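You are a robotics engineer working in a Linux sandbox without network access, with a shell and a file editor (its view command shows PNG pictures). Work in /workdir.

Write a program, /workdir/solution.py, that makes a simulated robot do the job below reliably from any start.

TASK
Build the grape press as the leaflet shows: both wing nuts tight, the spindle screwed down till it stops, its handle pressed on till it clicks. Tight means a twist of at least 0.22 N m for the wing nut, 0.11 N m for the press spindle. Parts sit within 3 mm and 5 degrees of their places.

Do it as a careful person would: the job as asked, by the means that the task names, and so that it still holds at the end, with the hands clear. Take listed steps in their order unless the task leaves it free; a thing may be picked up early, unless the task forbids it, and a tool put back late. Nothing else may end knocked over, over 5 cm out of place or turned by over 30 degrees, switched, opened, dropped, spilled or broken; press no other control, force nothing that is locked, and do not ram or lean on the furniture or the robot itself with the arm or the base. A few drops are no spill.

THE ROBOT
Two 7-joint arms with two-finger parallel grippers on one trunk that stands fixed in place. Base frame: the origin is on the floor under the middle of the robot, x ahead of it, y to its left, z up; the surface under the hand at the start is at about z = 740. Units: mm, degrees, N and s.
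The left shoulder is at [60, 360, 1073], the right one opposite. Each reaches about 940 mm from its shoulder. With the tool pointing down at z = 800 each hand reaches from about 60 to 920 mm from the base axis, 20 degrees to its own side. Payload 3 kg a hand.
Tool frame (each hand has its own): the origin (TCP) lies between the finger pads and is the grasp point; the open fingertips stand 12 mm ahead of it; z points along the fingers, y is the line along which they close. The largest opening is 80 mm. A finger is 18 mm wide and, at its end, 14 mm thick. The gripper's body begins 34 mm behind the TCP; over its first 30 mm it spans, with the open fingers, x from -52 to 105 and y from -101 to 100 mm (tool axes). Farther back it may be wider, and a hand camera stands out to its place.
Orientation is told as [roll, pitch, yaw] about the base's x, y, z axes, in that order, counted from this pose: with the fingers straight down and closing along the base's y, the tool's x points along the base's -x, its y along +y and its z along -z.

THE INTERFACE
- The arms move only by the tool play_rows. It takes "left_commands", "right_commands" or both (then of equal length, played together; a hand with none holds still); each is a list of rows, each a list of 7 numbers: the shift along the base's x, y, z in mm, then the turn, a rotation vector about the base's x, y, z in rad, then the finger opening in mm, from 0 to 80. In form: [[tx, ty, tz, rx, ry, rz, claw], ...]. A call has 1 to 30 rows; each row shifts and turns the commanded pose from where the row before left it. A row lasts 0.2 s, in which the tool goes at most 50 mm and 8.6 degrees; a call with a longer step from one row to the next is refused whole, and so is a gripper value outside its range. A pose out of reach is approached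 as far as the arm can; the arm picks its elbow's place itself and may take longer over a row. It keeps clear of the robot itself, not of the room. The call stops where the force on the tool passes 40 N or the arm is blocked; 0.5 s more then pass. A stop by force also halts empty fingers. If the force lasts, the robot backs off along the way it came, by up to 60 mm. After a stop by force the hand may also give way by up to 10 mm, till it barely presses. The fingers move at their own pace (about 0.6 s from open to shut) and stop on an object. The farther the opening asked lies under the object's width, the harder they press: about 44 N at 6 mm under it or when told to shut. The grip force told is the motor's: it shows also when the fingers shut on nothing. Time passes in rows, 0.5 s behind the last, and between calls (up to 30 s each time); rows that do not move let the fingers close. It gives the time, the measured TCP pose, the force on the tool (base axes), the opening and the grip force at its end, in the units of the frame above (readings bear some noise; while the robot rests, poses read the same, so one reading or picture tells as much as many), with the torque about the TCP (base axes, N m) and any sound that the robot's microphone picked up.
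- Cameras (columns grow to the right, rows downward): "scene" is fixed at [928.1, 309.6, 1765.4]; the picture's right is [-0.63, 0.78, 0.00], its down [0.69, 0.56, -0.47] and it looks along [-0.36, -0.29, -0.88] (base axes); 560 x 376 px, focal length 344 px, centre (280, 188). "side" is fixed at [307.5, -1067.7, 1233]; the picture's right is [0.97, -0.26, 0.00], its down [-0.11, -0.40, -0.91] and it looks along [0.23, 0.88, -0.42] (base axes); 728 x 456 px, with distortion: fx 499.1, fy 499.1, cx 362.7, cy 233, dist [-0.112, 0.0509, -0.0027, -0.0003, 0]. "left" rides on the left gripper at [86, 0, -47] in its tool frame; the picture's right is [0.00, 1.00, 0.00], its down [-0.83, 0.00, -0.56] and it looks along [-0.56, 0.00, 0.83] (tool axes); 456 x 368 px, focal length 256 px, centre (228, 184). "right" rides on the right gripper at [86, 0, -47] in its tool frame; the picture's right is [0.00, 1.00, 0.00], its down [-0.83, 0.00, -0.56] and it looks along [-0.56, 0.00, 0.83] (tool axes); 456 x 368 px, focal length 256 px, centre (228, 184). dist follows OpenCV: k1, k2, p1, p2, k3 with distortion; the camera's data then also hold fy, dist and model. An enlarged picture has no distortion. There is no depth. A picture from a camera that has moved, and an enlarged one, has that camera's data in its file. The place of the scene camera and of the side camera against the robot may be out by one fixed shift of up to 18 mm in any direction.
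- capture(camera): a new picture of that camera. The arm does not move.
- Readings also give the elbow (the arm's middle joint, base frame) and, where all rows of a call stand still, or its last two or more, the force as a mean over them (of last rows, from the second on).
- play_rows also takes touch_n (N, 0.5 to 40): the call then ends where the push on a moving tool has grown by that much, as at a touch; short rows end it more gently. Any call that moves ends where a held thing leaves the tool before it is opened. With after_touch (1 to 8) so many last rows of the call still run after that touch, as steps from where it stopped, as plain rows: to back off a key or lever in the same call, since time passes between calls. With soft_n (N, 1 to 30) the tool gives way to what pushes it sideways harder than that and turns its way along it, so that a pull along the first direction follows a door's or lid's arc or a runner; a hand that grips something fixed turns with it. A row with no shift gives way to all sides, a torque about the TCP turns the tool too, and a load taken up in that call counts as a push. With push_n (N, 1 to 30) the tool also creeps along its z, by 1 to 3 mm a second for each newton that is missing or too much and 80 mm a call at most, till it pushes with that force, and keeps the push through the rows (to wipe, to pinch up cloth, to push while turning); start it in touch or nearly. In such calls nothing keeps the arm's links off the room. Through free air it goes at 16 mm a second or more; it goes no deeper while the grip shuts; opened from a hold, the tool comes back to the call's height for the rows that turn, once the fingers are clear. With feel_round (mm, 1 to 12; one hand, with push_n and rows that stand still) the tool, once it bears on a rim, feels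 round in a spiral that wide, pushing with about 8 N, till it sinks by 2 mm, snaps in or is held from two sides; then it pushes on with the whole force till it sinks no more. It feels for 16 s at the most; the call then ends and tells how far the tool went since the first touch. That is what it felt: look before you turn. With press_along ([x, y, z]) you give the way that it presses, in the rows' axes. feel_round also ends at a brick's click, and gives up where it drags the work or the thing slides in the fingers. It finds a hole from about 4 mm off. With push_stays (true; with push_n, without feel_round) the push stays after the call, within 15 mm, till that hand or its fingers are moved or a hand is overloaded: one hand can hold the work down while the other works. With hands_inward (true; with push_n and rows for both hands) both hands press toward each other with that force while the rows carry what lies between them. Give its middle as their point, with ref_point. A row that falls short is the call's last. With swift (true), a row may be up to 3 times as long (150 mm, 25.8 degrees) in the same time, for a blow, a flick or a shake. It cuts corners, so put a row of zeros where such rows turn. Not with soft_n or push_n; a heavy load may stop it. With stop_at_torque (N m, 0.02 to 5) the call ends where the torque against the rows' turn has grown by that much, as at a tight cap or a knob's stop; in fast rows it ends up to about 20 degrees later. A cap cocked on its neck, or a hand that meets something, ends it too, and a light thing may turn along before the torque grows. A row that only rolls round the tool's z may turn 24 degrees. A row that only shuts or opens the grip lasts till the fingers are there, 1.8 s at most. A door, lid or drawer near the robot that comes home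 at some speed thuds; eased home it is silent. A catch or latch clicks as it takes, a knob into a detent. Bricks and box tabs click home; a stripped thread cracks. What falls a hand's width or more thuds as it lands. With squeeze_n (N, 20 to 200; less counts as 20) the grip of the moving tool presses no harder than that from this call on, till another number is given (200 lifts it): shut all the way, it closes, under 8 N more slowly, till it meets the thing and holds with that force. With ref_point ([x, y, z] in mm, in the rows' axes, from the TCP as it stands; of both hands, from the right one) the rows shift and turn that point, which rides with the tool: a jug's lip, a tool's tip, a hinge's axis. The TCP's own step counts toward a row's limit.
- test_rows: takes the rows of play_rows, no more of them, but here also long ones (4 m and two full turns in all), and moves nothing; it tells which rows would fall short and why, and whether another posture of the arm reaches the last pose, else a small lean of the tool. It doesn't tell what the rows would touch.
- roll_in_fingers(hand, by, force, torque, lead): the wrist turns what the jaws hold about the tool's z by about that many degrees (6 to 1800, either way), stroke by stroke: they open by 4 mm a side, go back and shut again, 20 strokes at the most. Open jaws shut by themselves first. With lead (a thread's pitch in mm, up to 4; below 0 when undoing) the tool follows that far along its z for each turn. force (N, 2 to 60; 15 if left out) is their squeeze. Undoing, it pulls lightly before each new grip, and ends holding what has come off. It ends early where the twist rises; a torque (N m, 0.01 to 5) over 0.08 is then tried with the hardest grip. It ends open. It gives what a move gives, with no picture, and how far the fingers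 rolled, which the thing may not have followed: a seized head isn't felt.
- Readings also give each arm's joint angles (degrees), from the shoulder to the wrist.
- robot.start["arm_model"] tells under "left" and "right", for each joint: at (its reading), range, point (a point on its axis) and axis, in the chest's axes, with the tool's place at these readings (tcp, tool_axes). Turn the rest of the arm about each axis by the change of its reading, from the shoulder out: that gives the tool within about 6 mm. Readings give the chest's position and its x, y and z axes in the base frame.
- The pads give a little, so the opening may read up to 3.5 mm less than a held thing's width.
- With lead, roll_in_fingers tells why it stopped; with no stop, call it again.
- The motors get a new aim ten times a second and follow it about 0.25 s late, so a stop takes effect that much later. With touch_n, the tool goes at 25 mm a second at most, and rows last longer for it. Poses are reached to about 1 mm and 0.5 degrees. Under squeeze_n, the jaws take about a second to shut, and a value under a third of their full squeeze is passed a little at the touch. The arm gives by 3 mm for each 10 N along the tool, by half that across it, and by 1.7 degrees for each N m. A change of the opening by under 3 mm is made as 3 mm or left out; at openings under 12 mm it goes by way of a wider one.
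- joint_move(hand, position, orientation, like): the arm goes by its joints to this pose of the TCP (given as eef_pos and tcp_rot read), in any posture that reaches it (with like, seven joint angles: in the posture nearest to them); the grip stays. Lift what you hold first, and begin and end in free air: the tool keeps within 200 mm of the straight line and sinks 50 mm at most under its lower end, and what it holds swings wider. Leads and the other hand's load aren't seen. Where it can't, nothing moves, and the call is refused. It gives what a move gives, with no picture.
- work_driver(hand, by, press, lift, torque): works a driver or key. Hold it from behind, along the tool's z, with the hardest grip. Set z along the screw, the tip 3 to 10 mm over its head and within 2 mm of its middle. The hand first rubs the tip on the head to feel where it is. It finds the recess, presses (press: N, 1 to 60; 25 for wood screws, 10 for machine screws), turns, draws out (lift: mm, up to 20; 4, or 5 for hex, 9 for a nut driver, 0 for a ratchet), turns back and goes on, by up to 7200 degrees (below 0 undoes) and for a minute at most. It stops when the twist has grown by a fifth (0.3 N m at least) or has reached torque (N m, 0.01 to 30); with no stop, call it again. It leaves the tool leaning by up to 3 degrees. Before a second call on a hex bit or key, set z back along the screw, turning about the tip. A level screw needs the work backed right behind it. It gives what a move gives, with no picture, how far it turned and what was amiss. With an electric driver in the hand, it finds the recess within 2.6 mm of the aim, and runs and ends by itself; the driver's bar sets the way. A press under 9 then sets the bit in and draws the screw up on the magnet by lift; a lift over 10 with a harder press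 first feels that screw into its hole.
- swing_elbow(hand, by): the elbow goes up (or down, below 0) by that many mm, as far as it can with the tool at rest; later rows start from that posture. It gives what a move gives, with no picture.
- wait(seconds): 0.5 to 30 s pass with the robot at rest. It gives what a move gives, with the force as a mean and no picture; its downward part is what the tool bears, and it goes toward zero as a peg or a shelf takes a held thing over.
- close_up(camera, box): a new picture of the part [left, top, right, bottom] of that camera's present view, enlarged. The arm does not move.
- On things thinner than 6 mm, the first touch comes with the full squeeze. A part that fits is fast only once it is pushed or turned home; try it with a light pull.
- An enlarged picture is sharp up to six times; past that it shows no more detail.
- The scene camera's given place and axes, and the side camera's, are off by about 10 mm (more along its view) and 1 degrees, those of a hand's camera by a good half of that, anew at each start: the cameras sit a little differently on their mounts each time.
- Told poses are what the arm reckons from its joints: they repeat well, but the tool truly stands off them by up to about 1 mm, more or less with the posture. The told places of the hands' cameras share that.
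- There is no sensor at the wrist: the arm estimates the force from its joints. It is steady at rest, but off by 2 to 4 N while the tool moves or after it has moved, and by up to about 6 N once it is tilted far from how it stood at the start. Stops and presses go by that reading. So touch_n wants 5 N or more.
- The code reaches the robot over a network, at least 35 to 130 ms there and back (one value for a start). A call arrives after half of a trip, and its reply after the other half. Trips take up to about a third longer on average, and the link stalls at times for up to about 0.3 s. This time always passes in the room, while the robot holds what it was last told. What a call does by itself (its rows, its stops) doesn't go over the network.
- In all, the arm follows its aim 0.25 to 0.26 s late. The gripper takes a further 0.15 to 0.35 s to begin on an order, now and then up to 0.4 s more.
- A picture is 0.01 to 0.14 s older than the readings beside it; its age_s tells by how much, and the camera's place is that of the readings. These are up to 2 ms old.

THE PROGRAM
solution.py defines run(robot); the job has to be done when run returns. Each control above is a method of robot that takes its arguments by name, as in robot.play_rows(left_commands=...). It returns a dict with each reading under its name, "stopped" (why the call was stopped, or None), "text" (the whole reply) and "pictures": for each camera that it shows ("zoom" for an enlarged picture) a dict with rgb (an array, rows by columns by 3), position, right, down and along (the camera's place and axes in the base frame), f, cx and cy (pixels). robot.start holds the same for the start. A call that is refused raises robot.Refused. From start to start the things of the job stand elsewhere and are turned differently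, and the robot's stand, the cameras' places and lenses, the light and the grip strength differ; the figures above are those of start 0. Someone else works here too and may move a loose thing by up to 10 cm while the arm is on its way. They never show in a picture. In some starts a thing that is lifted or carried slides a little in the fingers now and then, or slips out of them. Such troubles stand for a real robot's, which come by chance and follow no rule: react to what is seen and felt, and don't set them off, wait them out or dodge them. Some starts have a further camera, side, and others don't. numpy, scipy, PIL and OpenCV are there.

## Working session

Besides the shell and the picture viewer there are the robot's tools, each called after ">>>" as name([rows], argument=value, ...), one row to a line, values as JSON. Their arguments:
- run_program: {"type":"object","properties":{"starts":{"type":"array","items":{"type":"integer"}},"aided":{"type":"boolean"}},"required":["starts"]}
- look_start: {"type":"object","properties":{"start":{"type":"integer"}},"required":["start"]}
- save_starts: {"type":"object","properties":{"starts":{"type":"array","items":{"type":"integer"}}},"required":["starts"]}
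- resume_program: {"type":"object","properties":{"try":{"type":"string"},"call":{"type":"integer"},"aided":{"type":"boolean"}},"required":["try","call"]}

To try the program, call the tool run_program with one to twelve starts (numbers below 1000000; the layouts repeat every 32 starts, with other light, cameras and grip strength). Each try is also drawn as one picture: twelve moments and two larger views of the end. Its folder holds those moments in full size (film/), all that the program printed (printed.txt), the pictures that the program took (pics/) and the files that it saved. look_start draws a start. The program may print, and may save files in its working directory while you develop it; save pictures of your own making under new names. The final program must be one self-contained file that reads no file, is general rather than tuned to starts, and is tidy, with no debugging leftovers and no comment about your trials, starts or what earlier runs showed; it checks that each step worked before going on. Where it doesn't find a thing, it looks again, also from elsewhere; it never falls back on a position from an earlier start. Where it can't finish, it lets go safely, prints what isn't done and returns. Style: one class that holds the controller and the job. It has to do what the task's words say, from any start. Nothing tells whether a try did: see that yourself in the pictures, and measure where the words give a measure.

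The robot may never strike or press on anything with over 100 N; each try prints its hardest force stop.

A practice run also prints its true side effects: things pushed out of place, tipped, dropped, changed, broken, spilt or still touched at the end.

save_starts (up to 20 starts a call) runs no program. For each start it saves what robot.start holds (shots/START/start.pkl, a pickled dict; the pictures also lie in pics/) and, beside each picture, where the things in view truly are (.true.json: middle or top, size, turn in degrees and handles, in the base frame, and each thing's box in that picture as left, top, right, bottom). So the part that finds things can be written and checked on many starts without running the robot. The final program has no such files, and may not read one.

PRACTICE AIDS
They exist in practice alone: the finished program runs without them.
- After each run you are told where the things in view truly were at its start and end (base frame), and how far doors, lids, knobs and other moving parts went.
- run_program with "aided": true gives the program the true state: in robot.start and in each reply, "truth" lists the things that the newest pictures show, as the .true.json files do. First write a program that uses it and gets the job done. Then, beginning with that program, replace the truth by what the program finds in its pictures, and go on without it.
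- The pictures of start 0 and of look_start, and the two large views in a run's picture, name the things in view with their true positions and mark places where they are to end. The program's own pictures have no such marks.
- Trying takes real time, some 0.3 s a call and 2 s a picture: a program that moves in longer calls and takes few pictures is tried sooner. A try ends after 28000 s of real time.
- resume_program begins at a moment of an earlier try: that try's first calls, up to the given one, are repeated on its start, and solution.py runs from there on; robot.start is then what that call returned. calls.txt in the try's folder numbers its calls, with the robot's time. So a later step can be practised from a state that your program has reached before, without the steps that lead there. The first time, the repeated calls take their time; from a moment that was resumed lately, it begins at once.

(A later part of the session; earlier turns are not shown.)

```bash
cd /workdir; cat src/i_handle.py; ls runs/030_start63 | head; grep -n "" runs/030_start63/log.txt | sed -n '60,130p' | cut -c1-200
```

```text
    # Handling.

    def grips(self, thing):
        """Whether the jaws hold something as wide as the thing's grip.  A nut may turn in a grip that only moves it."""
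        width = thing.grip.width
        narrowest = min(width, 18) if thing.kind == "nut" and not thing.grip.mounts else width
        return max(narrowest - 4.5, 1.2) < self.read("finger_gap") < width + 2.5

    def check_hold(self):
        """Measures how the held thing sits in the fingers."""
        held, tool = self.held, self.pose()
        held.frame = tool @ inverse(held.grip.frame)
        if not self.grips(held):
            raise RuntimeError(f"the {held.kind} has slipped")
        views = [self.close_view(held)]
        seen = fit_held(views, SHAPES[held.kind], held.frame, tool, 2 if held.kind in ("nut", "handle") else 0.3, placed(self.things(held)))
        self.keep("hold", views, held, seen)  #D
        self.note(f"hold {held.kind} {seen.score:.2f} len {seen.length:.0f} {delta(held.frame, seen.frame, tool)} gap {self.read('finger_gap')}")  #D
        if seen.score > 0.25:
            held.frame, held.grip.frame = seen.frame, inverse(seen.frame) @ tool

    def hover(self, hand, tool, opening):
        self.work_with(hand)
        self.opening[hand] = float(opening)
        self.travel(self.over(tool), rest=3)

    def descend(self, tool, force=8):
        """Goes straight down to a frame, or till it touches.  Gives the height that is left."""
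        above = shift(0, 0, self.aim[2, 3] - tool[2, 3]) @ tool
        if gap_between(self.aim, above) > 0.2 or angle_between(self.aim, above) > 0.2:
            self.glide(path(self.aim, above, 10))
        self.feel_toward(tool, force)
        return self.pose()[2, 3] - tool[2, 3]

    def lift_off(self):
        self.glide(path(self.aim, self.over(self.aim), 15), rest=3)

    def let_go(self, opening):
        if self.pose()[2, 3] > self.aim[2, 3] + 1.2:
            self.play([shift(0, 0, self.pose()[2, 3] - self.aim[2, 3]) @ self.aim])
        self.jaws(opening)
        self.held = None

    def pick(self, thing, move):
        tool = thing.frame @ move.grip.frame
        left = self.descend(tool)
        if left > 3.5:
            raise RuntimeError(f"something is in the way to the {thing.kind}")
        if self.aim[2, 3] > tool[2, 3] + 0.1:
            self.play([shift(0, 0, 1.5) @ self.aim])
        self.jaws(0)
        thing.grip = Item(**vars(move.grip))
        thing.grip.frame = thing.grip.frame @ shift(carry(inverse(tool), self.pose()[:3, 3]) * (1, 0, 1))
        if not self.grips(thing):
            raise RuntimeError(f"the fingers missed the {thing.kind}")
        self.held = thing
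        way = [shift(0, 0, 1.5) @ self.aim, shift(move.slide + (0, 0, 1.5)) @ self.aim] if move.slide.any() else []
        for stop in way + [shift(move.slide + (0, 0, 30)) @ self.aim]:
            if self.feel_toward(stop, 16):
                raise RuntimeError(f"the {thing.kind} has caught on something")
        self.lift_off()
        self.check_hold()

    def drag(self, thing, move):
        if self.descend(shift(0, 0, -4) @ thing.frame @ move.grip.frame) > 7:
            raise RuntimeError(f"something is in the way to the {thing.kind}")
        self.lose(thing, middle_of(thing) + move.slide / 2)
        self.play([self.aim] * 5 + path(self.aim, shift(move.slide) @ self.aim, 3), push_n=10)
        self.glide(path(self.aim, shift(0, 0, 50) @ self.over(self.aim), 15))

    def sight_seat(self, move):
        """The frame that the held thing is to get, as the camera sees the press from close by."""
        if move.seat.place is None:
            return move.goal
        guide = self.first(STEPS[self.held.kind].guide)
        view = self.close_view(guide)
        seen = fit([view], SHAPES[guide.kind], guide.frame, freedom(1.5, 1, 0.5, 0), 4, placed(self.things(guide)))
        self.keep("seat", [view], guide, seen)  #D
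        self.note(f"seat {guide.kind} {seen.score:.2f} len {seen.length:.0f} {delta(guide.frame, seen.frame)}")  #D
        return seen.frame @ inverse(guide.frame) @ move.goal if seen.score > 0.3 else move.goal

    def insert(self, move):
        """Lowers the held thing onto its seat from just over it.  Tells whether it got there."""
        thing, above = self.held, shift(0, 0, move.seat.entry + 8)
        self.feel_toward(above @ move.goal @ thing.grip.frame)
        self.play([], rest=2)
        self.check_hold()
        goal = self.sight_seat(move)
        tool = goal @ thing.grip.frame
        self.glide(path(self.aim, above @ tool, 10))
        if move.seat.place is None:
            return self.descend(shift(0, 0, -4) @ tool, 7) < 10
        for _ in range(5):
            left = self.pose()[2, 3] - tool[2, 3]
            self.feel_toward(shift(0, 0, -left - 3 * (thing.kind != "sleeve")) @ self.aim, 14)
            self.note(f"put {thing.kind} {delta(tool, self.pose())} F {self.read('force')}")  #D
            if self.pose()[2, 3] - tool[2, 3] < 2.8:
                return True
            if self.read("force")[2] > 6 or self.pose()[2, 3] - tool[2, 3] > left - 1.5:
                self.play([], rest=3, push_n=14, feel_round=3, press_along=[0, 0, -1])
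                self.check_hold()
                self.note(f"FELT {thing.kind} left {thing.frame[2, 3] - goal[2, 3]:.1f} {delta(tool, self.pose())} F {self.read('force')}")  #D
                tool = shift(0, 0, goal[2, 3] - thing.frame[2, 3]) @ self.pose()
                if thing.frame[2, 3] - goal[2, 3] > move.seat.entry - 2:
                    break
        return self.pose()[2, 3] - tool[2, 3] < 2.8

    def put(self, move):
        thing, place = self.held, move.seat.place
        self.travel(self.over(shift(0, 0, move.seat.entry + 8) @ move.goal @ thing.grip.frame))
        self.heard = ""
        if not self.insert(move):
            self.shunned += [move.goal[:2, 3]] * (place is None)
            raise RuntimeError(f"the {thing.kind} does not go down to its seat")
        if move.seat.stroke:
            self.play([nudged(self.aim, share * np.r_[0, 0, -1.5, 0, 0, -np.radians(move.seat.stroke)], move.goal[:3, 3])
                       for share in np.linspace(0.1, 1, 10)], stop_at_torque=0.5)
        released = self.pose() @ inverse(thing.grip.frame)
        self.let_go(thing.grip.width + 9)
        if place is None:
            thing.frame, thing.resting, thing.shut_in = tidied(thing.kind, move.goal), True, False
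        else:
            rise = STEPS[thing.kind].stop * (thing.kind in DRIVEN)
            yaw = heading((inverse(place) @ released)[:, 0]) * (thing.kind == "nut")
            thing.frame, thing.resting = place @ shift(0, 0, rise) @ turn("z", yaw), False
        self.lift_off()
        if place is None:
            self.confirm(thing)
        elif not self.is_there(thing):
            self.inspect(thing)

    def is_there(self, thing):
        """Whether a close look shows a part of the press sitting where it is thought to be."""
        view = self.close_view(thing)
        seen = track([view], SHAPES[thing.kind], thing.frame, freedom(3, 3, 3, 3), placed(self.things(thing)))
        self.keep("seated", [view], thing, seen)  #D
        self.note(f"seated {thing.kind} {seen.score:.2f} len {seen.length:.0f} {delta(thing.frame, seen.frame)}")  #D
        return seen.score > 0.8 * PROOF[thing.kind] and sits(thing.kind, seen.frame, thing.frame)

    def set_down(self):
        """Lowers what the jaws hold onto a free part of the bench, however it sits, and lets go of it."""
        thing, start = self.held, self.aim
        spots, spare = free_spots(self.relief(thing), self.bench, SHAPES[thing.kind].radius)
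        costs = np.linalg.norm(spots - start[:2, 3], axis=1) + 3 * np.maximum(90 - spare, 0)
        floor = BENCH_Z + 3 - min(carry(start, points)[:, 2].min() for points in hand_skin(40))
        lows = (shift(*(spot - start[:2, 3]), floor) @ start for spot in spots[np.argsort(costs)])
        low = next((low for low in lows if self.hold_cost(self.hand, low, 40, self.relief(thing)) < np.inf), None)
        if low is None:
            raise RuntimeError(f"there is no room to put the {thing.kind} down")
        self.travel(self.over(low))
        self.descend(low, 7)
        self.let_go(min(self.read("finger_gap") + 20, 80))
        self.lose(thing, low[:3, 3])
        self.lift_off()

    # Screwing and pressing.

    def twist(self, by, sink=0.0, pace=15):
        """The frames that roll the tool, clockwise as seen from above, while it sinks."""
        shares = np.linspace(0, 1, int(abs(by) // pace) + 2)[1:]
        return [shift(0, 0, -sink * share) @ self.aim @ turn("z", by * share) for share in shares]

    def stroke_left(self, hand, roll, stroke):
        """How much is left, at this angle of the last joint, of a stroke in the middle of that joint's range."""
        return stroke / 2 + SIDE[hand] * (roll - np.degrees(self.arms[hand].limits[6].mean()))

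    def tighten(self, thread):
        """Turns on in small steps.  Tells whether the twist got as high as it should; the arm's give measures it too."""
        twists = [0.0]
        told = []  #D
        for _ in range((310 - thread.stroke) // 10):
            self.play(self.twist(5), rest=3)
            give = wrap(heading(self.pose()[:, 0]) - heading(self.aim[:, 0]))
            twists.append((give / GIVE + self.read("ft_torque")[2]) / 2)
            told.append(f"{give / GIVE:.2f}/{self.read('ft_torque')[2]:.2f}")  #D
            if min(twists[-2:]) > thread.torque:
                break
        self.note(f"tighten {' '.join(told)} gap {self.read('finger_gap')}")  #D
        return min(twists[-2:]) > thread.torque

    def screw_grip(self, thing):
        """The hand and the grip, square on a nut's hub or on the spindle's collar, for the longest first stroke."""
        thread, relief, options = THREADS[thing.kind], self.relief(thing), []
        for hand, yaw in product(HANDS, ROUND if thing.kind in ALIKE else (0, 180)):
            grip = tool_frame((0, 0, thread.spot), yaw)
            joints = self.posture(hand, thing.frame @ grip, 12)
            if joints is not None:
                left = self.stroke_left(hand, np.degrees(joints[6]), thread.stroke)
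                cost = self.hold_cost(hand, shift(0, 0, 6) @ thing.frame @ grip, thread.opening, relief)
                options.append((cost + 0.02 * abs(left - thread.stroke) + 6 * (hand != self.hand) + 50 * (left < 30), hand, grip))
        if not options:
            raise RuntimeError(f"the {thing.kind} is out of reach")
        return min(options, key=lambda option: option[0])[1:]

    def sight_screwed(self, thing):
        """Measures the height and the yaw of a nut or of the spindle on the press."""
        views, others, winged = [self.close_view(thing)], placed(self.things(thing)), thing.kind == "nut"
        guesses = [thing.place @ shift(0, 0, rise) @ turn("z", yaw)
                   for rise in np.arange(0, STEPS[thing.kind].stop + 1, 4) for yaw in range(0, 180 if winged else 1, 20)]
        fits = [fit(views, SHAPES[thing.kind], guess, freedom(0.7, 2, 10 * winged, 0), 4, others) for guess in [thing.frame, *guesses]]
        seen = max(fits, key=lambda found: found.score + 0.05 * (found is fits[0]))
        self.keep("height", views, thing, seen)  #D
        self.note(f"height {thing.kind} {seen.score:.2f} {delta(thing.frame, seen.frame)} over {seen.frame[2, 3] - thing.place[2, 3]:.1f} first {fits[0].score:.2f}")  #D
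        if seen.score > PROOF[thing.kind]:
            thing.frame = seen.frame

    def screw_home(self, thing):
        """Screws a nut or the spindle down, stroke by stroke, till it is tight."""
        thread, planned = THREADS[thing.kind], thing.frame
        hand, grip = self.screw_grip(thing)
        self.hover(hand, planned @ grip, thread.opening)
        self.sight_screwed(thing)
        if angle_between(thing.frame, planned) > 20:
            return
        if self.descend(thing.frame @ grip) > 4:
            raise RuntimeError(f"something is in the way to the {thing.kind}")
        lowest, tight, turned = thing.place[2, 3] + thread.spot, False, 0
        top = max(self.aim[2, 3] - 1, lowest)
        while not tight and turned < (top - lowest + 4) / thread.pitch * 360:
            by = self.stroke_left(hand, self.read("joint angles")[6], thread.stroke)
            if by < 25:
                self.jaws(thread.opening)
                back = self.twist(-thread.stroke + by * (thing.kind in ALIKE), pace=23)
                self.glide([shift(0, 0, 2) @ frame for frame in [self.aim, *back]] + back[-1:])
                by = thread.stroke + by * (thing.kind not in ALIKE)
            self.jaws(0)
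            if not -5 < self.read("finger_gap") - thread.width < 8:
                raise RuntimeError(f"the fingers missed the {thing.kind}")
            start, sink = self.aim, self.aim[2, 3] - max(lowest, top - (turned + by) * thread.pitch / 360)
            if self.play(self.twist(by, sink), stop_at_torque=0.1 + thread.torque * 0.6):
                tight = self.tighten(thread)
            turned += max(10, wrap(heading(start[:, 0]) - heading(self.aim[:, 0]) - 160) + 160)
        self.note(f"turned {turned:.0f} tight {tight}")  #D
        tight = tight or self.tighten(thread)
        thing.frame = thing.place @ turn("z", heading((inverse(thing.place) @ self.pose())[:, 0]) * (thing.kind == "nut"))
        before = self.pose(), self.read("ft_torque")[2]  #D
        self.let_go(thread.opening)
        self.note(f"sprang {delta(before[0], self.pose())} Tz {before[1]} -> {self.read('ft_torque')[2]}")  #D
        self.lift_off()
        self.sight_screwed(thing)
        if not tight or thing.frame[2, 3] - thing.place[2, 3] > 2.5:
            raise RuntimeError(f"the {thing.kind} is not tight")
        thing.home = True

    def press_home(self, thing):
        """Presses on the handle's hub with the shut fingertips till it clicks."""
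        relief = self.relief(thing)
        tools = [(hand, thing.place @ tool_frame((0, 0, 31.8), yaw)) for hand in HANDS for yaw in ROUND]
        hand, tool = min(tools, key=lambda way: self.hold_cost(*way, 0, relief) + 6 * (way[0] != self.hand))
        if not self.clicked():
            self.hover(hand, tool, 0)
            self.descend(tool)
        for _ in range(14):
            if self.clicked() or self.read("force")[2] > 34:
                break
            self.play([shift(0, 0, -2) @ self.aim], rest=2)
            self.note(f"press {delta(tool, self.pose())} F {self.read('force')} {self.heard}")  #D
        self.lift_off()
        if not self.clicked():
            raise RuntimeError("the handle has not clicked")
        thing.frame, thing.home = thing.place, True

    def clicked(self):
        return "snap" in self.heard or "click" in self.heard
calls.txt
film
film.png
kept
log.txt
pics
printed.txt
solution.py
state
text.txt
60:309 379 seated stave 0.55 len 196 d[0.2 -0.0 0.1|0.0 -0.1 -0.1]
61:309 379 MOUNTED stave
62:309 379 plan stave (596.5 302.3 740.0 y168.2 t0.0) left lean 8 slide [0. 0. 0.] w14 /8 to (556.4 -53.8 782.0 y157.5 t0.0) cost 8
63:312 384 confirm stave 0.72 d[-0.1 -0.1 0.0|0.0 0.0 -0.0] far 0.72 d[-0.1 -0.1 0.0|0.0 0.0 -0.0]
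64:318 394 hold stave 0.81 len 224 d[0.3 0.2 -0.2|0.1 0.2 0.0] gap 14.0
65:323 402 hold stave 0.81 len 223 d[0.1 0.3 -0.1|0.0 -0.2 0.0] gap 14.0
66:324 402 seat base 0.68 len 1442 d[0.3 0.3 0.4|0.0 0.0 0.0]
67:326 406 put stave d[0.1 -0.4 -0.1|-0.1 0.0 -0.5] F [-1.7  1.2  8.4]
68:331 410 seated stave 0.75 len 230 d[-0.0 -0.1 0.3|0.1 0.1 -0.0]
69:331 410 MOUNTED stave
70:331 410 plan stave (431.3 -72.9 738.2 y-49.0 t0.1) left lean 8 slide [0. 0. 0.] w14 /8 to (518.1 -53.8 782.0 y22.5 t0.0) cost 14
71:340 423 inspect stave 0.71 (431.3 -72.9 738.2 y-49.0 t0.1) -> (431.3 -72.7 740.0 y-48.6 t0.0) 3 
72:340 423 plan stave (431.3 -72.7 740.0 y-48.6 t0.0) left lean 8 slide [0. 0. 0.] w14 /8 to (518.1 -53.8 782.0 y22.5 t0.0) cost 14
73:343 430 confirm stave 0.70 d[0.1 -0.2 0.0|-0.0 0.0 0.0] far 0.70 d[0.1 -0.2 0.0|-0.0 0.0 0.0]
74:349 439 hold stave 0.77 len 206 d[0.2 0.6 -0.4|-0.1 -0.2 0.1] gap 14.0
75:354 447 hold stave 0.71 len 159 d[-0.2 -0.4 0.2|0.1 0.0 -0.1] gap 14.0
76:355 447 seat base 0.76 len 1023 d[0.2 0.4 0.4|0.0 0.0 0.0]
77:357 451 put stave d[-0.2 -0.7 -0.3|0.2 0.1 -0.4] F [-1.7  2.7  5. ]
78:362 455 seated stave 0.72 len 186 d[-0.1 0.1 0.1|0.0 0.0 -0.2]
79:362 455 MOUNTED stave
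80:362 455 plan stave (543.6 50.4 740.0 y73.8 t0.0) left lean 15 slide [0. 0. 0.] w6 /15 to (518.1 -146.2 782.0 y157.5 t0.0) cost 19
81:365 461 confirm stave 0.55 d[-0.5 0.0 0.0|0.0 0.0 0.1] far 0.55 d[-0.5 -0.0 -0.0|0.0 0.0 0.1]
82:372 470 hold stave 0.72 len 214 d[0.2 -0.3 0.1|-0.1 0.2 -0.0] gap 5.3
83:377 480 hold stave 0.74 len 176 d[-0.5 0.3 -0.6|0.1 -0.2 0.0] gap 5.3
84:378 480 seat base 0.73 len 998 d[0.1 0.0 0.6|0.0 0.0 0.1]
85:380 482 put stave d[-0.2 -1.3 18.9|-0.2 -0.2 -0.2] F [ 1.4  0.  -0.8]
86:381 484 put stave d[0.1 -0.9 0.2|-0.2 -0.3 -0.2] F [1.  1.4 5.4]
87:386 488 seated stave 0.67 len 180 d[-0.1 -0.1 -0.0|-0.2 0.0 0.1]
88:386 488 MOUNTED stave
89:386 488 plan ram (652.6 137.7 740.0 y-0.0 t0.0) left lean 0 slide [0. 0. 0.] w22 /0 to (537.2 -100.0 803.7 y0.0 t0.0) cost 3
90:389 494 confirm ram 0.63 d[-0.2 -0.3 -0.0|0.0 -0.0 -0.5] far 0.64 d[-0.2 -0.3 0.0|-0.0 -0.0 -2.3]
91:396 502 hold ram 0.64 len 511 d[-0.2 0.5 -0.3|0.2 0.1 0.0] gap 21.9
92:401 508 hold ram 0.65 len 511 d[0.3 -0.3 -0.6|0.1 0.0 0.0] gap 21.9
93:402 508 seat base 0.60 len 1356 d[-0.1 0.1 0.8|0.0 0.0 -0.0]
94:404 513 put ram d[0.5 0.0 0.1|0.2 0.2 -0.3] F [0.7 3.5 6.8]
95:409 517 seated ram 0.66 len 389 d[0.2 0.4 0.8|0.2 0.1 -0.0]
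96:409 517 MOUNTED ram
97:409 517 plan hoop (685.4 -105.8 738.6 y-59.6 t0.3) right lean 0 slide [0. 0. 0.] w8 /0 to (537.2 -100.0 861.0 y-90.0 t0.0) cost 6
98:421 534 inspect hoop 0.72 (685.4 -105.8 738.6 y-59.6 t0.3) -> (685.5 -105.1 740.0 y-59.6 t0.0) 3 
99:421 534 plan hoop (685.5 -105.1 740.0 y-59.6 t0.0) right lean 8 slide [0. 0. 0.] w8 /8 to (537.2 -100.0 861.0 y-90.0 t0.0) cost 7
100:431 556 confirm hoop 0.72 d[-1.6 -0.6 0.0|-0.0 0.0 0.0] far 0.73 d[-1.7 -0.6 0.0|-0.0 0.0 0.0]
101:436 565 hold hoop 0.88 len 370 d[0.7 0.1 1.5|-0.1 -0.3 0.0] gap 7.8
102:440 569 hold hoop 0.84 len 367 d[0.1 0.1 0.1|-0.1 0.2 0.0] gap 7.8
103:441 569 seat base 0.75 len 459 d[-0.6 0.1 -0.8|0.0 0.0 0.0]
104:443 572 put hoop d[0.8 0.7 -0.6|0.0 0.2 0.1] F [ 0.7 -0.4  2.6]
105:447 576 seated hoop 0.84 len 382 d[0.1 -0.3 -1.3|-0.4 0.2 0.1]
106:447 576 MOUNTED hoop
107:447 576 plan sleeve (405.0 -230.9 738.4 y0.0 t0.6) left lean 1 slide [0. 0. 0.] w23 /0 to (537.2 -198.0 861.0 y-75.0 t0.0) cost 8
108:456 595 inspect sleeve 0.69 (405.0 -230.9 738.4 y0.0 t0.6) -> (404.2 -230.8 738.4 y-11.7 t0.1) 3 free
109:456 595 plan sleeve (404.2 -230.8 738.4 y0.0 t0.1) left lean 7 slide [0. 0. 0.] w23 /8 to (537.2 -198.0 861.0 y-75.0 t0.0) cost 10
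110:468 629 confirm sleeve 0.64 d[0.4 -0.3 0.6|0.4 -0.2 0.2] far 0.49 d[-2.1 -10.3 -5.1|-8.3 2.8 1.1]
111:474 637 hold sleeve 0.67 len 152 d[0.0 0.1 -1.0|-0.1 0.4 -0.0] gap 20.9
112:479 642 hold sleeve 0.69 len 160 d[0.1 -0.3 -0.1|0.0 -0.1 -0.0] gap 20.9
113:481 642 seat base 0.59 len 1260 d[0.2 0.4 0.6|0.0 0.0 -0.0]
114:483 647 put sleeve d[-0.3 -0.5 0.4|0.5 0.1 0.0] F [ 0.2 -0.8  0.5]
115:487 650 seated sleeve 0.67 len 169 d[0.1 0.1 -0.2|-0.0 -0.0 0.0]
116:487 650 MOUNTED sleeve
117:487 650 plan sleeve (529.7 -235.9 738.7 y0.0 t3.6) right lean 38 slide [0. 0. 0.] w23 /38 to (537.2 -2.0 861.0 y60.0 t0.0) cost 25
118:502 679 inspect sleeve 0.71 (529.7 -235.9 738.7 y0.0 t3.6) -> (531.3 -235.5 738.5 y1.8 t0.2) 3 free
119:502 679 plan sleeve (531.3 -235.5 738.5 y-0.0 t0.2) right lean 38 slide [0. 0. 0.] w23 /38 to (537.2 -2.0 861.0 y60.0 t0.0) cost 20
120:505 685 confirm sleeve 0.70 d[-0.1 -0.1 0.0|-0.7 -0.3 0.1] far 0.70 d[-0.3 -0.2 0.1|-0.9 0.0 0.4]
121:511 698 hold sleeve 0.69 len 130 d[0.0 0.2 0.3|-0.0 -0.1 0.0] gap 21.6
122:519 707 hold sleeve 0.71 len 130 d[-0.4 0.1 0.1|0.0 -0.2 -0.0] gap 21.6
123:520 707 seat base 0.84 len 282 d[-0.8 -0.2 -1.0|0.0 0.0 0.1]
124:522 712 put sleeve d[-0.3 -0.3 0.2|-0.1 0.0 -0.2] F [ 3.7  0.3 -1.1]
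125:526 715 seated sleeve 0.69 len 158 d[-0.3 -0.2 -1.1|0.1 0.1 -0.0]
126:526 715 MOUNTED sleeve
127:535 731 inspect beam 0.72 (340.3 -238.6 755.7 y160.6 t179.9) -> (339.7 -249.4 756.1 y-13.0 t179.5) 3 free
128:535 731 plan beam (339.7 -249.4 756.1 y-13.0 t179.5) right lean 45 slide [0. 0. 0.] w34 /45 to (488.2 -346.0 856.0 y180.0 t90.0) cost 75
129:540 742 confirm beam 0.47 d[-0.1 -0.0 -0.1|0.2 -0.0 -0.0] far 0.47 d[-0.1 -0.1 -0.2|0.3 -0.0 -0.0]
130:545 751 hold beam 0.89 len 230 d[-0.1 0.1 0.1|-0.2 -0.1 0.1] gap 34.0
```

```bash
cd /workdir; grep -n "" runs/030_start63/log.txt | sed -n '1,24p;127,175p' | cut -c1-200; wc -l runs/030_start63/log.txt; tail -20 runs/030_start63/log.txt | cut -c1-200
```

```text
1:87 78 calibrated left (537.5 -99.8 740.3 y0.0 t0.0) 0.65
2:175 156 calibrated right (536.9 -100.2 738.8 y0.0 t0.0) 0.73
3:175 156 found stave (609.5 235.3 740.0 y37.6 t0.0) 0.71 
4:175 156 found stave (467.5 40.5 740.0 y-29.7 t0.0) 0.67 
5:175 156 found stave (543.6 50.4 740.0 y73.8 t0.0) 0.65 
6:175 156 found stave (431.3 -72.9 738.2 y-49.0 t0.1) 0.67 free
7:175 156 found stave (596.5 302.3 740.0 y168.2 t0.0) 0.70 
8:175 156 found stave (316.5 153.3 740.0 y-129.0 t0.0) 0.63 
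9:175 156 found stave (456.9 298.6 740.0 y-1.5 t0.0) 0.65 
10:175 156 found stave (311.5 -33.8 740.0 y-90.2 t0.0) 0.58 
11:175 156 found ram (652.6 137.7 740.0 y-0.0 t0.0) 0.59 
12:175 156 found beam (340.3 -238.6 755.7 y160.6 t179.9) 0.49 free
13:175 156 found handle (712.2 -424.3 738.7 y25.4 t0.6) 0.77 free
14:175 156 found sleeve (405.0 -230.9 738.4 y0.0 t0.6) 0.53 free
15:175 156 found sleeve (529.7 -235.9 738.7 y0.0 t3.6) 0.48 free
16:175 156 found hoop (685.4 -105.8 738.6 y-59.6 t0.3) 0.71 free
17:175 156 found stand (566.8 -485.1 740.0 y-180.0 t0.0) 0.56 
18:175 156 found rack (452.4 188.9 740.0 y-85.6 t0.0) 0.46 
19:175 156 found spindle (723.7 -359.4 746.6 y146.5 t83.4) 0.40 
20:175 156 found nut (406.0 -188.4 738.5 y15.1 t0.3) 0.68 free
21:175 156 found nut (641.0 -253.6 738.4 y18.5 t0.2) 0.74 free
22:175 156 plan stave (456.9 298.6 740.0 y-1.5 t0.0) right lean 0 slide [0. 0. 0.] w14 /0 to (583.4 -80.8 782.0 y112.5 t0.0) cost 0
23:178 191 confirm stave 0.63 d[-1.6 -0.2 0.0|-0.0 0.0 0.2] far 0.64 d[-1.9 -0.2 0.0|-0.0 0.0 0.1]
24:185 201 hold stave 0.79 len 168 d[0.1 0.5 1.2|-0.0 -0.1 0.1] gap 14.0
127:535 731 inspect beam 0.72 (340.3 -238.6 755.7 y160.6 t179.9) -> (339.7 -249.4 756.1 y-13.0 t179.5) 3 free
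128:535 731 plan beam (339.7 -249.4 756.1 y-13.0 t179.5) right lean 45 slide [0. 0. 0.] w34 /45 to (488.2 -346.0 856.0 y180.0 t90.0) cost 75
129:540 742 confirm beam 0.47 d[-0.1 -0.0 -0.1|0.2 -0.0 -0.0] far 0.47 d[-0.1 -0.1 -0.2|0.3 -0.0 -0.0]
130:545 751 hold beam 0.89 len 230 d[-0.1 0.1 0.1|-0.2 -0.1 0.1] gap 34.0
131:550 764 hold beam 0.84 len 230 d[0.1 -0.4 -0.1|0.0 0.0 -0.0] gap 34.0
132:556 769 confirm beam 0.20 d[0.3 0.1 0.0|0.0 0.0 -0.0] far 0.21 d[0.4 0.1 0.0|0.0 0.0 -0.0]
133:565 784 inspect beam 0.78 (488.2 -346.0 856.0 y180.0 t90.0) -> (471.0 -345.4 854.3 y-1.0 t90.4) 3 free
134:565 784 plan beam (471.0 -345.4 854.3 y-1.0 t90.4) right lean 60 slide [0. 0. 0.] w34 /60 to (782.2 -185.6 856.0 y-120.0 t90.0) cost 61
135:572 811 confirm beam 0.25 d[-0.3 -0.2 0.5|-0.1 -0.3 0.1] far 0.25 d[-0.4 -0.2 0.5|-0.1 -0.2 0.2]
136:577 823 hold beam 0.77 len 275 d[-1.0 -0.1 0.5|-0.0 -0.5 -0.0] gap 34.0
137:581 832 hold beam 0.80 len 275 d[-0.8 0.3 -0.1|0.0 0.1 -0.0] gap 34.0
138:588 840 confirm beam 0.18 d[-0.5 -0.6 0.0|0.0 0.0 -0.1] far 0.18 d[-0.5 -0.7 0.0|0.0 0.0 -0.1]
139:600 859 inspect beam 0.73 (782.2 -185.6 856.0 y-120.0 t90.0) -> (781.8 -187.4 853.6 y-120.1 t89.9) 3 free
140:600 859 plan beam (781.8 -187.4 853.6 y-120.1 t89.9) right lean 60 slide [0. 0. 0.] w34 /60 to (470.2 -335.6 856.0 y-60.0 t90.0) cost 60
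141:603 878 confirm beam 0.25 d[-0.4 0.5 0.6|-0.0 0.1 0.0] far 0.25 d[-0.3 0.7 0.6|0.0 0.1 -0.0]
142:608 890 hold beam 0.83 len 267 d[-0.2 0.7 0.4|-0.1 -0.3 0.1] gap 34.0
143:612 898 hold beam 0.80 len 282 d[0.2 -0.4 0.1|0.0 -0.0 -0.0] gap 34.0
144:619 905 confirm beam 0.18 d[0.3 -0.1 0.0|-0.0 -0.0 -0.0] far 0.18 d[0.3 -0.1 0.0|0.0 0.0 -0.0]
145:638 932 inspect beam 0.77 (470.2 -335.6 856.0 y-60.0 t90.0) -> (471.6 -336.3 854.0 y-60.2 t89.9) 3 free
146:638 932 plan beam (471.6 -336.3 854.0 y-60.2 t89.9) right lean 60 slide [0. 0. 0.] w34 /60 to (782.2 -185.6 856.0 y-120.0 t90.0) cost 61
147:642 956 confirm beam 0.24 d[-1.0 0.1 0.4|-0.2 -0.1 -0.0] far 0.24 d[-1.2 0.3 0.4|-0.1 0.0 -0.3]
148:647 968 hold beam 0.80 len 283 d[0.1 -0.1 1.3|-0.0 -0.4 0.0] gap 34.0
149:651 975 hold beam 0.81 len 286 d[-0.4 0.4 -0.4|0.0 0.2 0.0] gap 34.0
150:658 983 confirm beam 0.19 d[0.1 -0.6 0.0|-0.0 0.0 -0.0] far 0.19 d[0.1 -0.6 0.0|-0.0 0.0 -0.0]
151:671 1004 inspect beam 0.72 (782.2 -185.6 856.0 y-120.0 t90.0) -> (782.3 -187.4 854.0 y-119.4 t89.9) 3 free
152:671 1004 plan beam (782.3 -187.4 854.0 y-119.4 t89.9) right lean 60 slide [0. 0. 0.] w34 /60 to (470.2 -335.6 856.0 y-60.0 t90.0) cost 60
153:674 1023 confirm beam 0.24 d[-0.2 0.8 0.3|-0.2 0.2 0.0] far 0.24 d[-0.0 1.2 0.4|0.0 0.1 0.0]
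154:679 1036 hold beam 0.81 len 263 d[-0.8 0.6 0.7|-0.1 -0.5 0.1] gap 34.0
155:683 1043 hold beam 0.80 len 277 d[0.1 -0.1 -0.2|-0.0 0.5 -0.0] gap 34.0
156:690 1051 confirm beam 0.17 d[-0.1 -0.1 0.0|0.0 0.0 0.0] far 0.17 d[-0.1 -0.0 0.0|0.0 0.0 0.1]
157:708 1077 inspect beam 0.75 (470.2 -335.6 856.0 y-60.0 t90.0) -> (471.1 -336.3 854.1 y-60.4 t89.9) 3 free
158:708 1077 plan beam (471.1 -336.3 854.1 y-60.4 t89.9) right lean 60 slide [0. 0. 0.] w34 /60 to (782.2 -185.6 856.0 y-120.0 t90.0) cost 61
159:712 1099 confirm beam 0.24 d[-0.8 0.2 0.3|-0.3 -0.1 -0.0] far 0.24 d[-0.9 0.3 0.4|-0.3 -0.1 -0.1]
160:717 1112 hold beam 0.80 len 287 d[-0.0 0.2 1.0|-0.1 -0.3 0.0] gap 34.0
161:721 1120 hold beam 0.81 len 281 d[-0.1 0.2 -0.2|0.0 0.1 -0.0] gap 34.0
162:728 1127 confirm beam 0.18 d[0.5 -1.0 0.0|0.0 0.0 -0.0] far 0.17 d[0.5 -1.0 0.0|0.0 0.0 -0.0]
163:740 1147 inspect beam 0.74 (782.2 -185.6 856.0 y-120.0 t90.0) -> (782.8 -187.7 853.9 y-119.9 t89.9) 3 free
164:740 1147 plan beam (782.8 -187.7 853.9 y-119.9 t89.9) right lean 60 slide [0. 0. 0.] w34 /60 to (470.2 -335.6 856.0 y-60.0 t90.0) cost 60
165:743 1166 confirm beam 0.24 d[-0.4 0.7 0.4|-0.1 0.1 0.0] far 0.24 d[-0.3 1.0 0.4|0.0 0.1 -0.0]
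166:748 1179 hold beam 0.80 len 284 d[-0.0 0.1 1.0|0.0 -0.2 -0.0] gap 34.0
167:753 1187 hold beam 0.82 len 284 d[0.2 0.1 0.4|-0.0 0.2 0.0] gap 34.0
168:759 1194 confirm beam 0.18 d[-0.9 -0.6 0.0|0.0 0.0 -0.0] far 0.18 d[-0.9 -0.7 0.0|0.0 0.0 -0.0]
169:774 1217 inspect beam 0.76 (470.2 -335.6 856.0 y-60.0 t90.0) -> (470.4 -337.0 854.1 y-59.9 t89.9) 3 free
170:774 1217 plan beam (470.4 -337.0 854.1 y-59.9 t89.9) right lean 60 slide [0. 0. 0.] w34 /60 to (782.2 -185.6 856.0 y-120.0 t90.0) cost 61
171:778 1240 confirm beam 0.25 d[-0.8 0.3 0.3|-0.3 -0.1 0.0] far 0.25 d[-0.9 0.5 0.4|-0.2 -0.0 -0.2]
172:783 1252 hold beam 0.81 len 290 d[-0.3 0.3 0.7|-0.2 -0.5 0.1] gap 34.0
173:790 1263 hold beam 0.81 len 283 d[-0.6 0.1 0.0|0.1 0.0 -0.1] gap 34.0
174:797 1270 confirm beam 0.19 d[0.3 -0.1 0.0|0.0 0.0 0.0] far 0.19 d[0.3 -0.1 0.0|-0.0 0.0 0.0]
175:812 1295 inspect beam 0.74 (782.2 -185.6 856.0 y-120.0 t90.0) -> (782.6 -187.0 853.8 y-119.8 t89.9) 3 free
1819 runs/030_start63/log.txt
10577 21119 confirm beam 0.18 d[0.6 -0.1 0.0|0.0 0.0 -0.0] far 0.18 d[0.6 -0.2 0.0|-0.0 -0.0 0.1]
10592 21142 inspect beam 0.75 (470.2 -335.6 856.0 y-60.0 t90.0) -> (471.6 -336.4 854.2 y-60.3 t90.0) 3 free
10592 21142 plan beam (471.6 -336.4 854.2 y-60.3 t90.0) right lean 60 slide [0. 0. 0.] w34 /60 to (782.2 -185.6 856.0 y-120.0 t90.0) cost 61
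10596 21165 confirm beam 0.23 d[-0.8 0.2 0.3|-0.2 -0.1 0.0] far 0.23 d[-0.9 0.4 0.4|-0.1 0.1 -0.1]
10601 21177 hold beam 0.80 len 282 d[-0.4 0.4 0.8|-0.1 -0.6 0.1] gap 34.0
10608 21188 hold beam 0.84 len 267 d[-0.0 0.2 0.1|0.1 0.2 -0.0] gap 34.0
10615 21195 confirm beam 0.18 d[-0.3 -1.5 0.0|0.0 0.0 -0.1] far 0.18 d[-0.4 -1.6 0.0|0.0 0.0 -0.1]
10630 21220 inspect beam 0.74 (782.2 -185.6 856.0 y-120.0 t90.0) -> (782.1 -188.2 853.9 y-119.7 t90.1) 3 free
10630 21220 plan beam (782.1 -188.2 853.9 y-119.7 t90.1) right lean 60 slide [0. 0. 0.] w34 /60 to (470.2 -335.6 856.0 y-60.0 t90.0) cost 60
10633 21238 confirm beam 0.25 d[-0.3 0.9 0.5|-0.2 0.2 0.0] far 0.25 d[-0.1 1.2 0.6|0.0 0.1 -0.0]
10638 21250 hold beam 0.83 len 290 d[-1.6 0.3 0.1|-0.2 -0.4 0.2] gap 34.0
10642 21257 hold beam 0.80 len 290 d[-0.0 -0.2 0.1|-0.0 0.1 -0.0] gap 34.0
10648 21264 confirm beam 0.17 d[0.3 -2.1 0.0|0.0 0.0 -0.1] far 0.18 d[0.3 -2.3 0.0|0.0 0.0 -0.0]
10663 21287 inspect beam 0.75 (470.2 -335.6 856.0 y-60.0 t90.0) -> (471.5 -338.6 854.2 y-60.5 t90.0) 3 free
10663 21287 plan beam (471.5 -338.6 854.2 y-60.5 t90.0) right lean 60 slide [0. 0. 0.] w34 /60 to (782.2 -185.6 856.0 y-120.0 t90.0) cost 61
10667 21310 confirm beam 0.24 d[-0.8 0.2 0.3|-0.3 -0.1 0.0] far 0.24 d[-1.0 0.5 0.3|-0.1 0.1 -0.1]
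10672 21322 hold beam 0.82 len 284 d[-0.1 0.3 1.1|0.0 -0.4 0.0] gap 34.0
10679 21333 hold beam 0.80 len 281 d[-0.3 0.3 0.1|-0.0 0.1 0.0] gap 34.0
10686 21341 confirm beam 0.18 d[-0.1 -1.9 0.0|0.0 0.0 -0.1] far 0.17 d[-0.2 -2.0 0.0|0.0 0.0 -0.1]
10702 21367 inspect beam 0.70 (782.2 -185.6 856.0 y-120.0 t90.0) -> (782.1 -188.5 854.0 y-119.5 t89.9) 3 free
```

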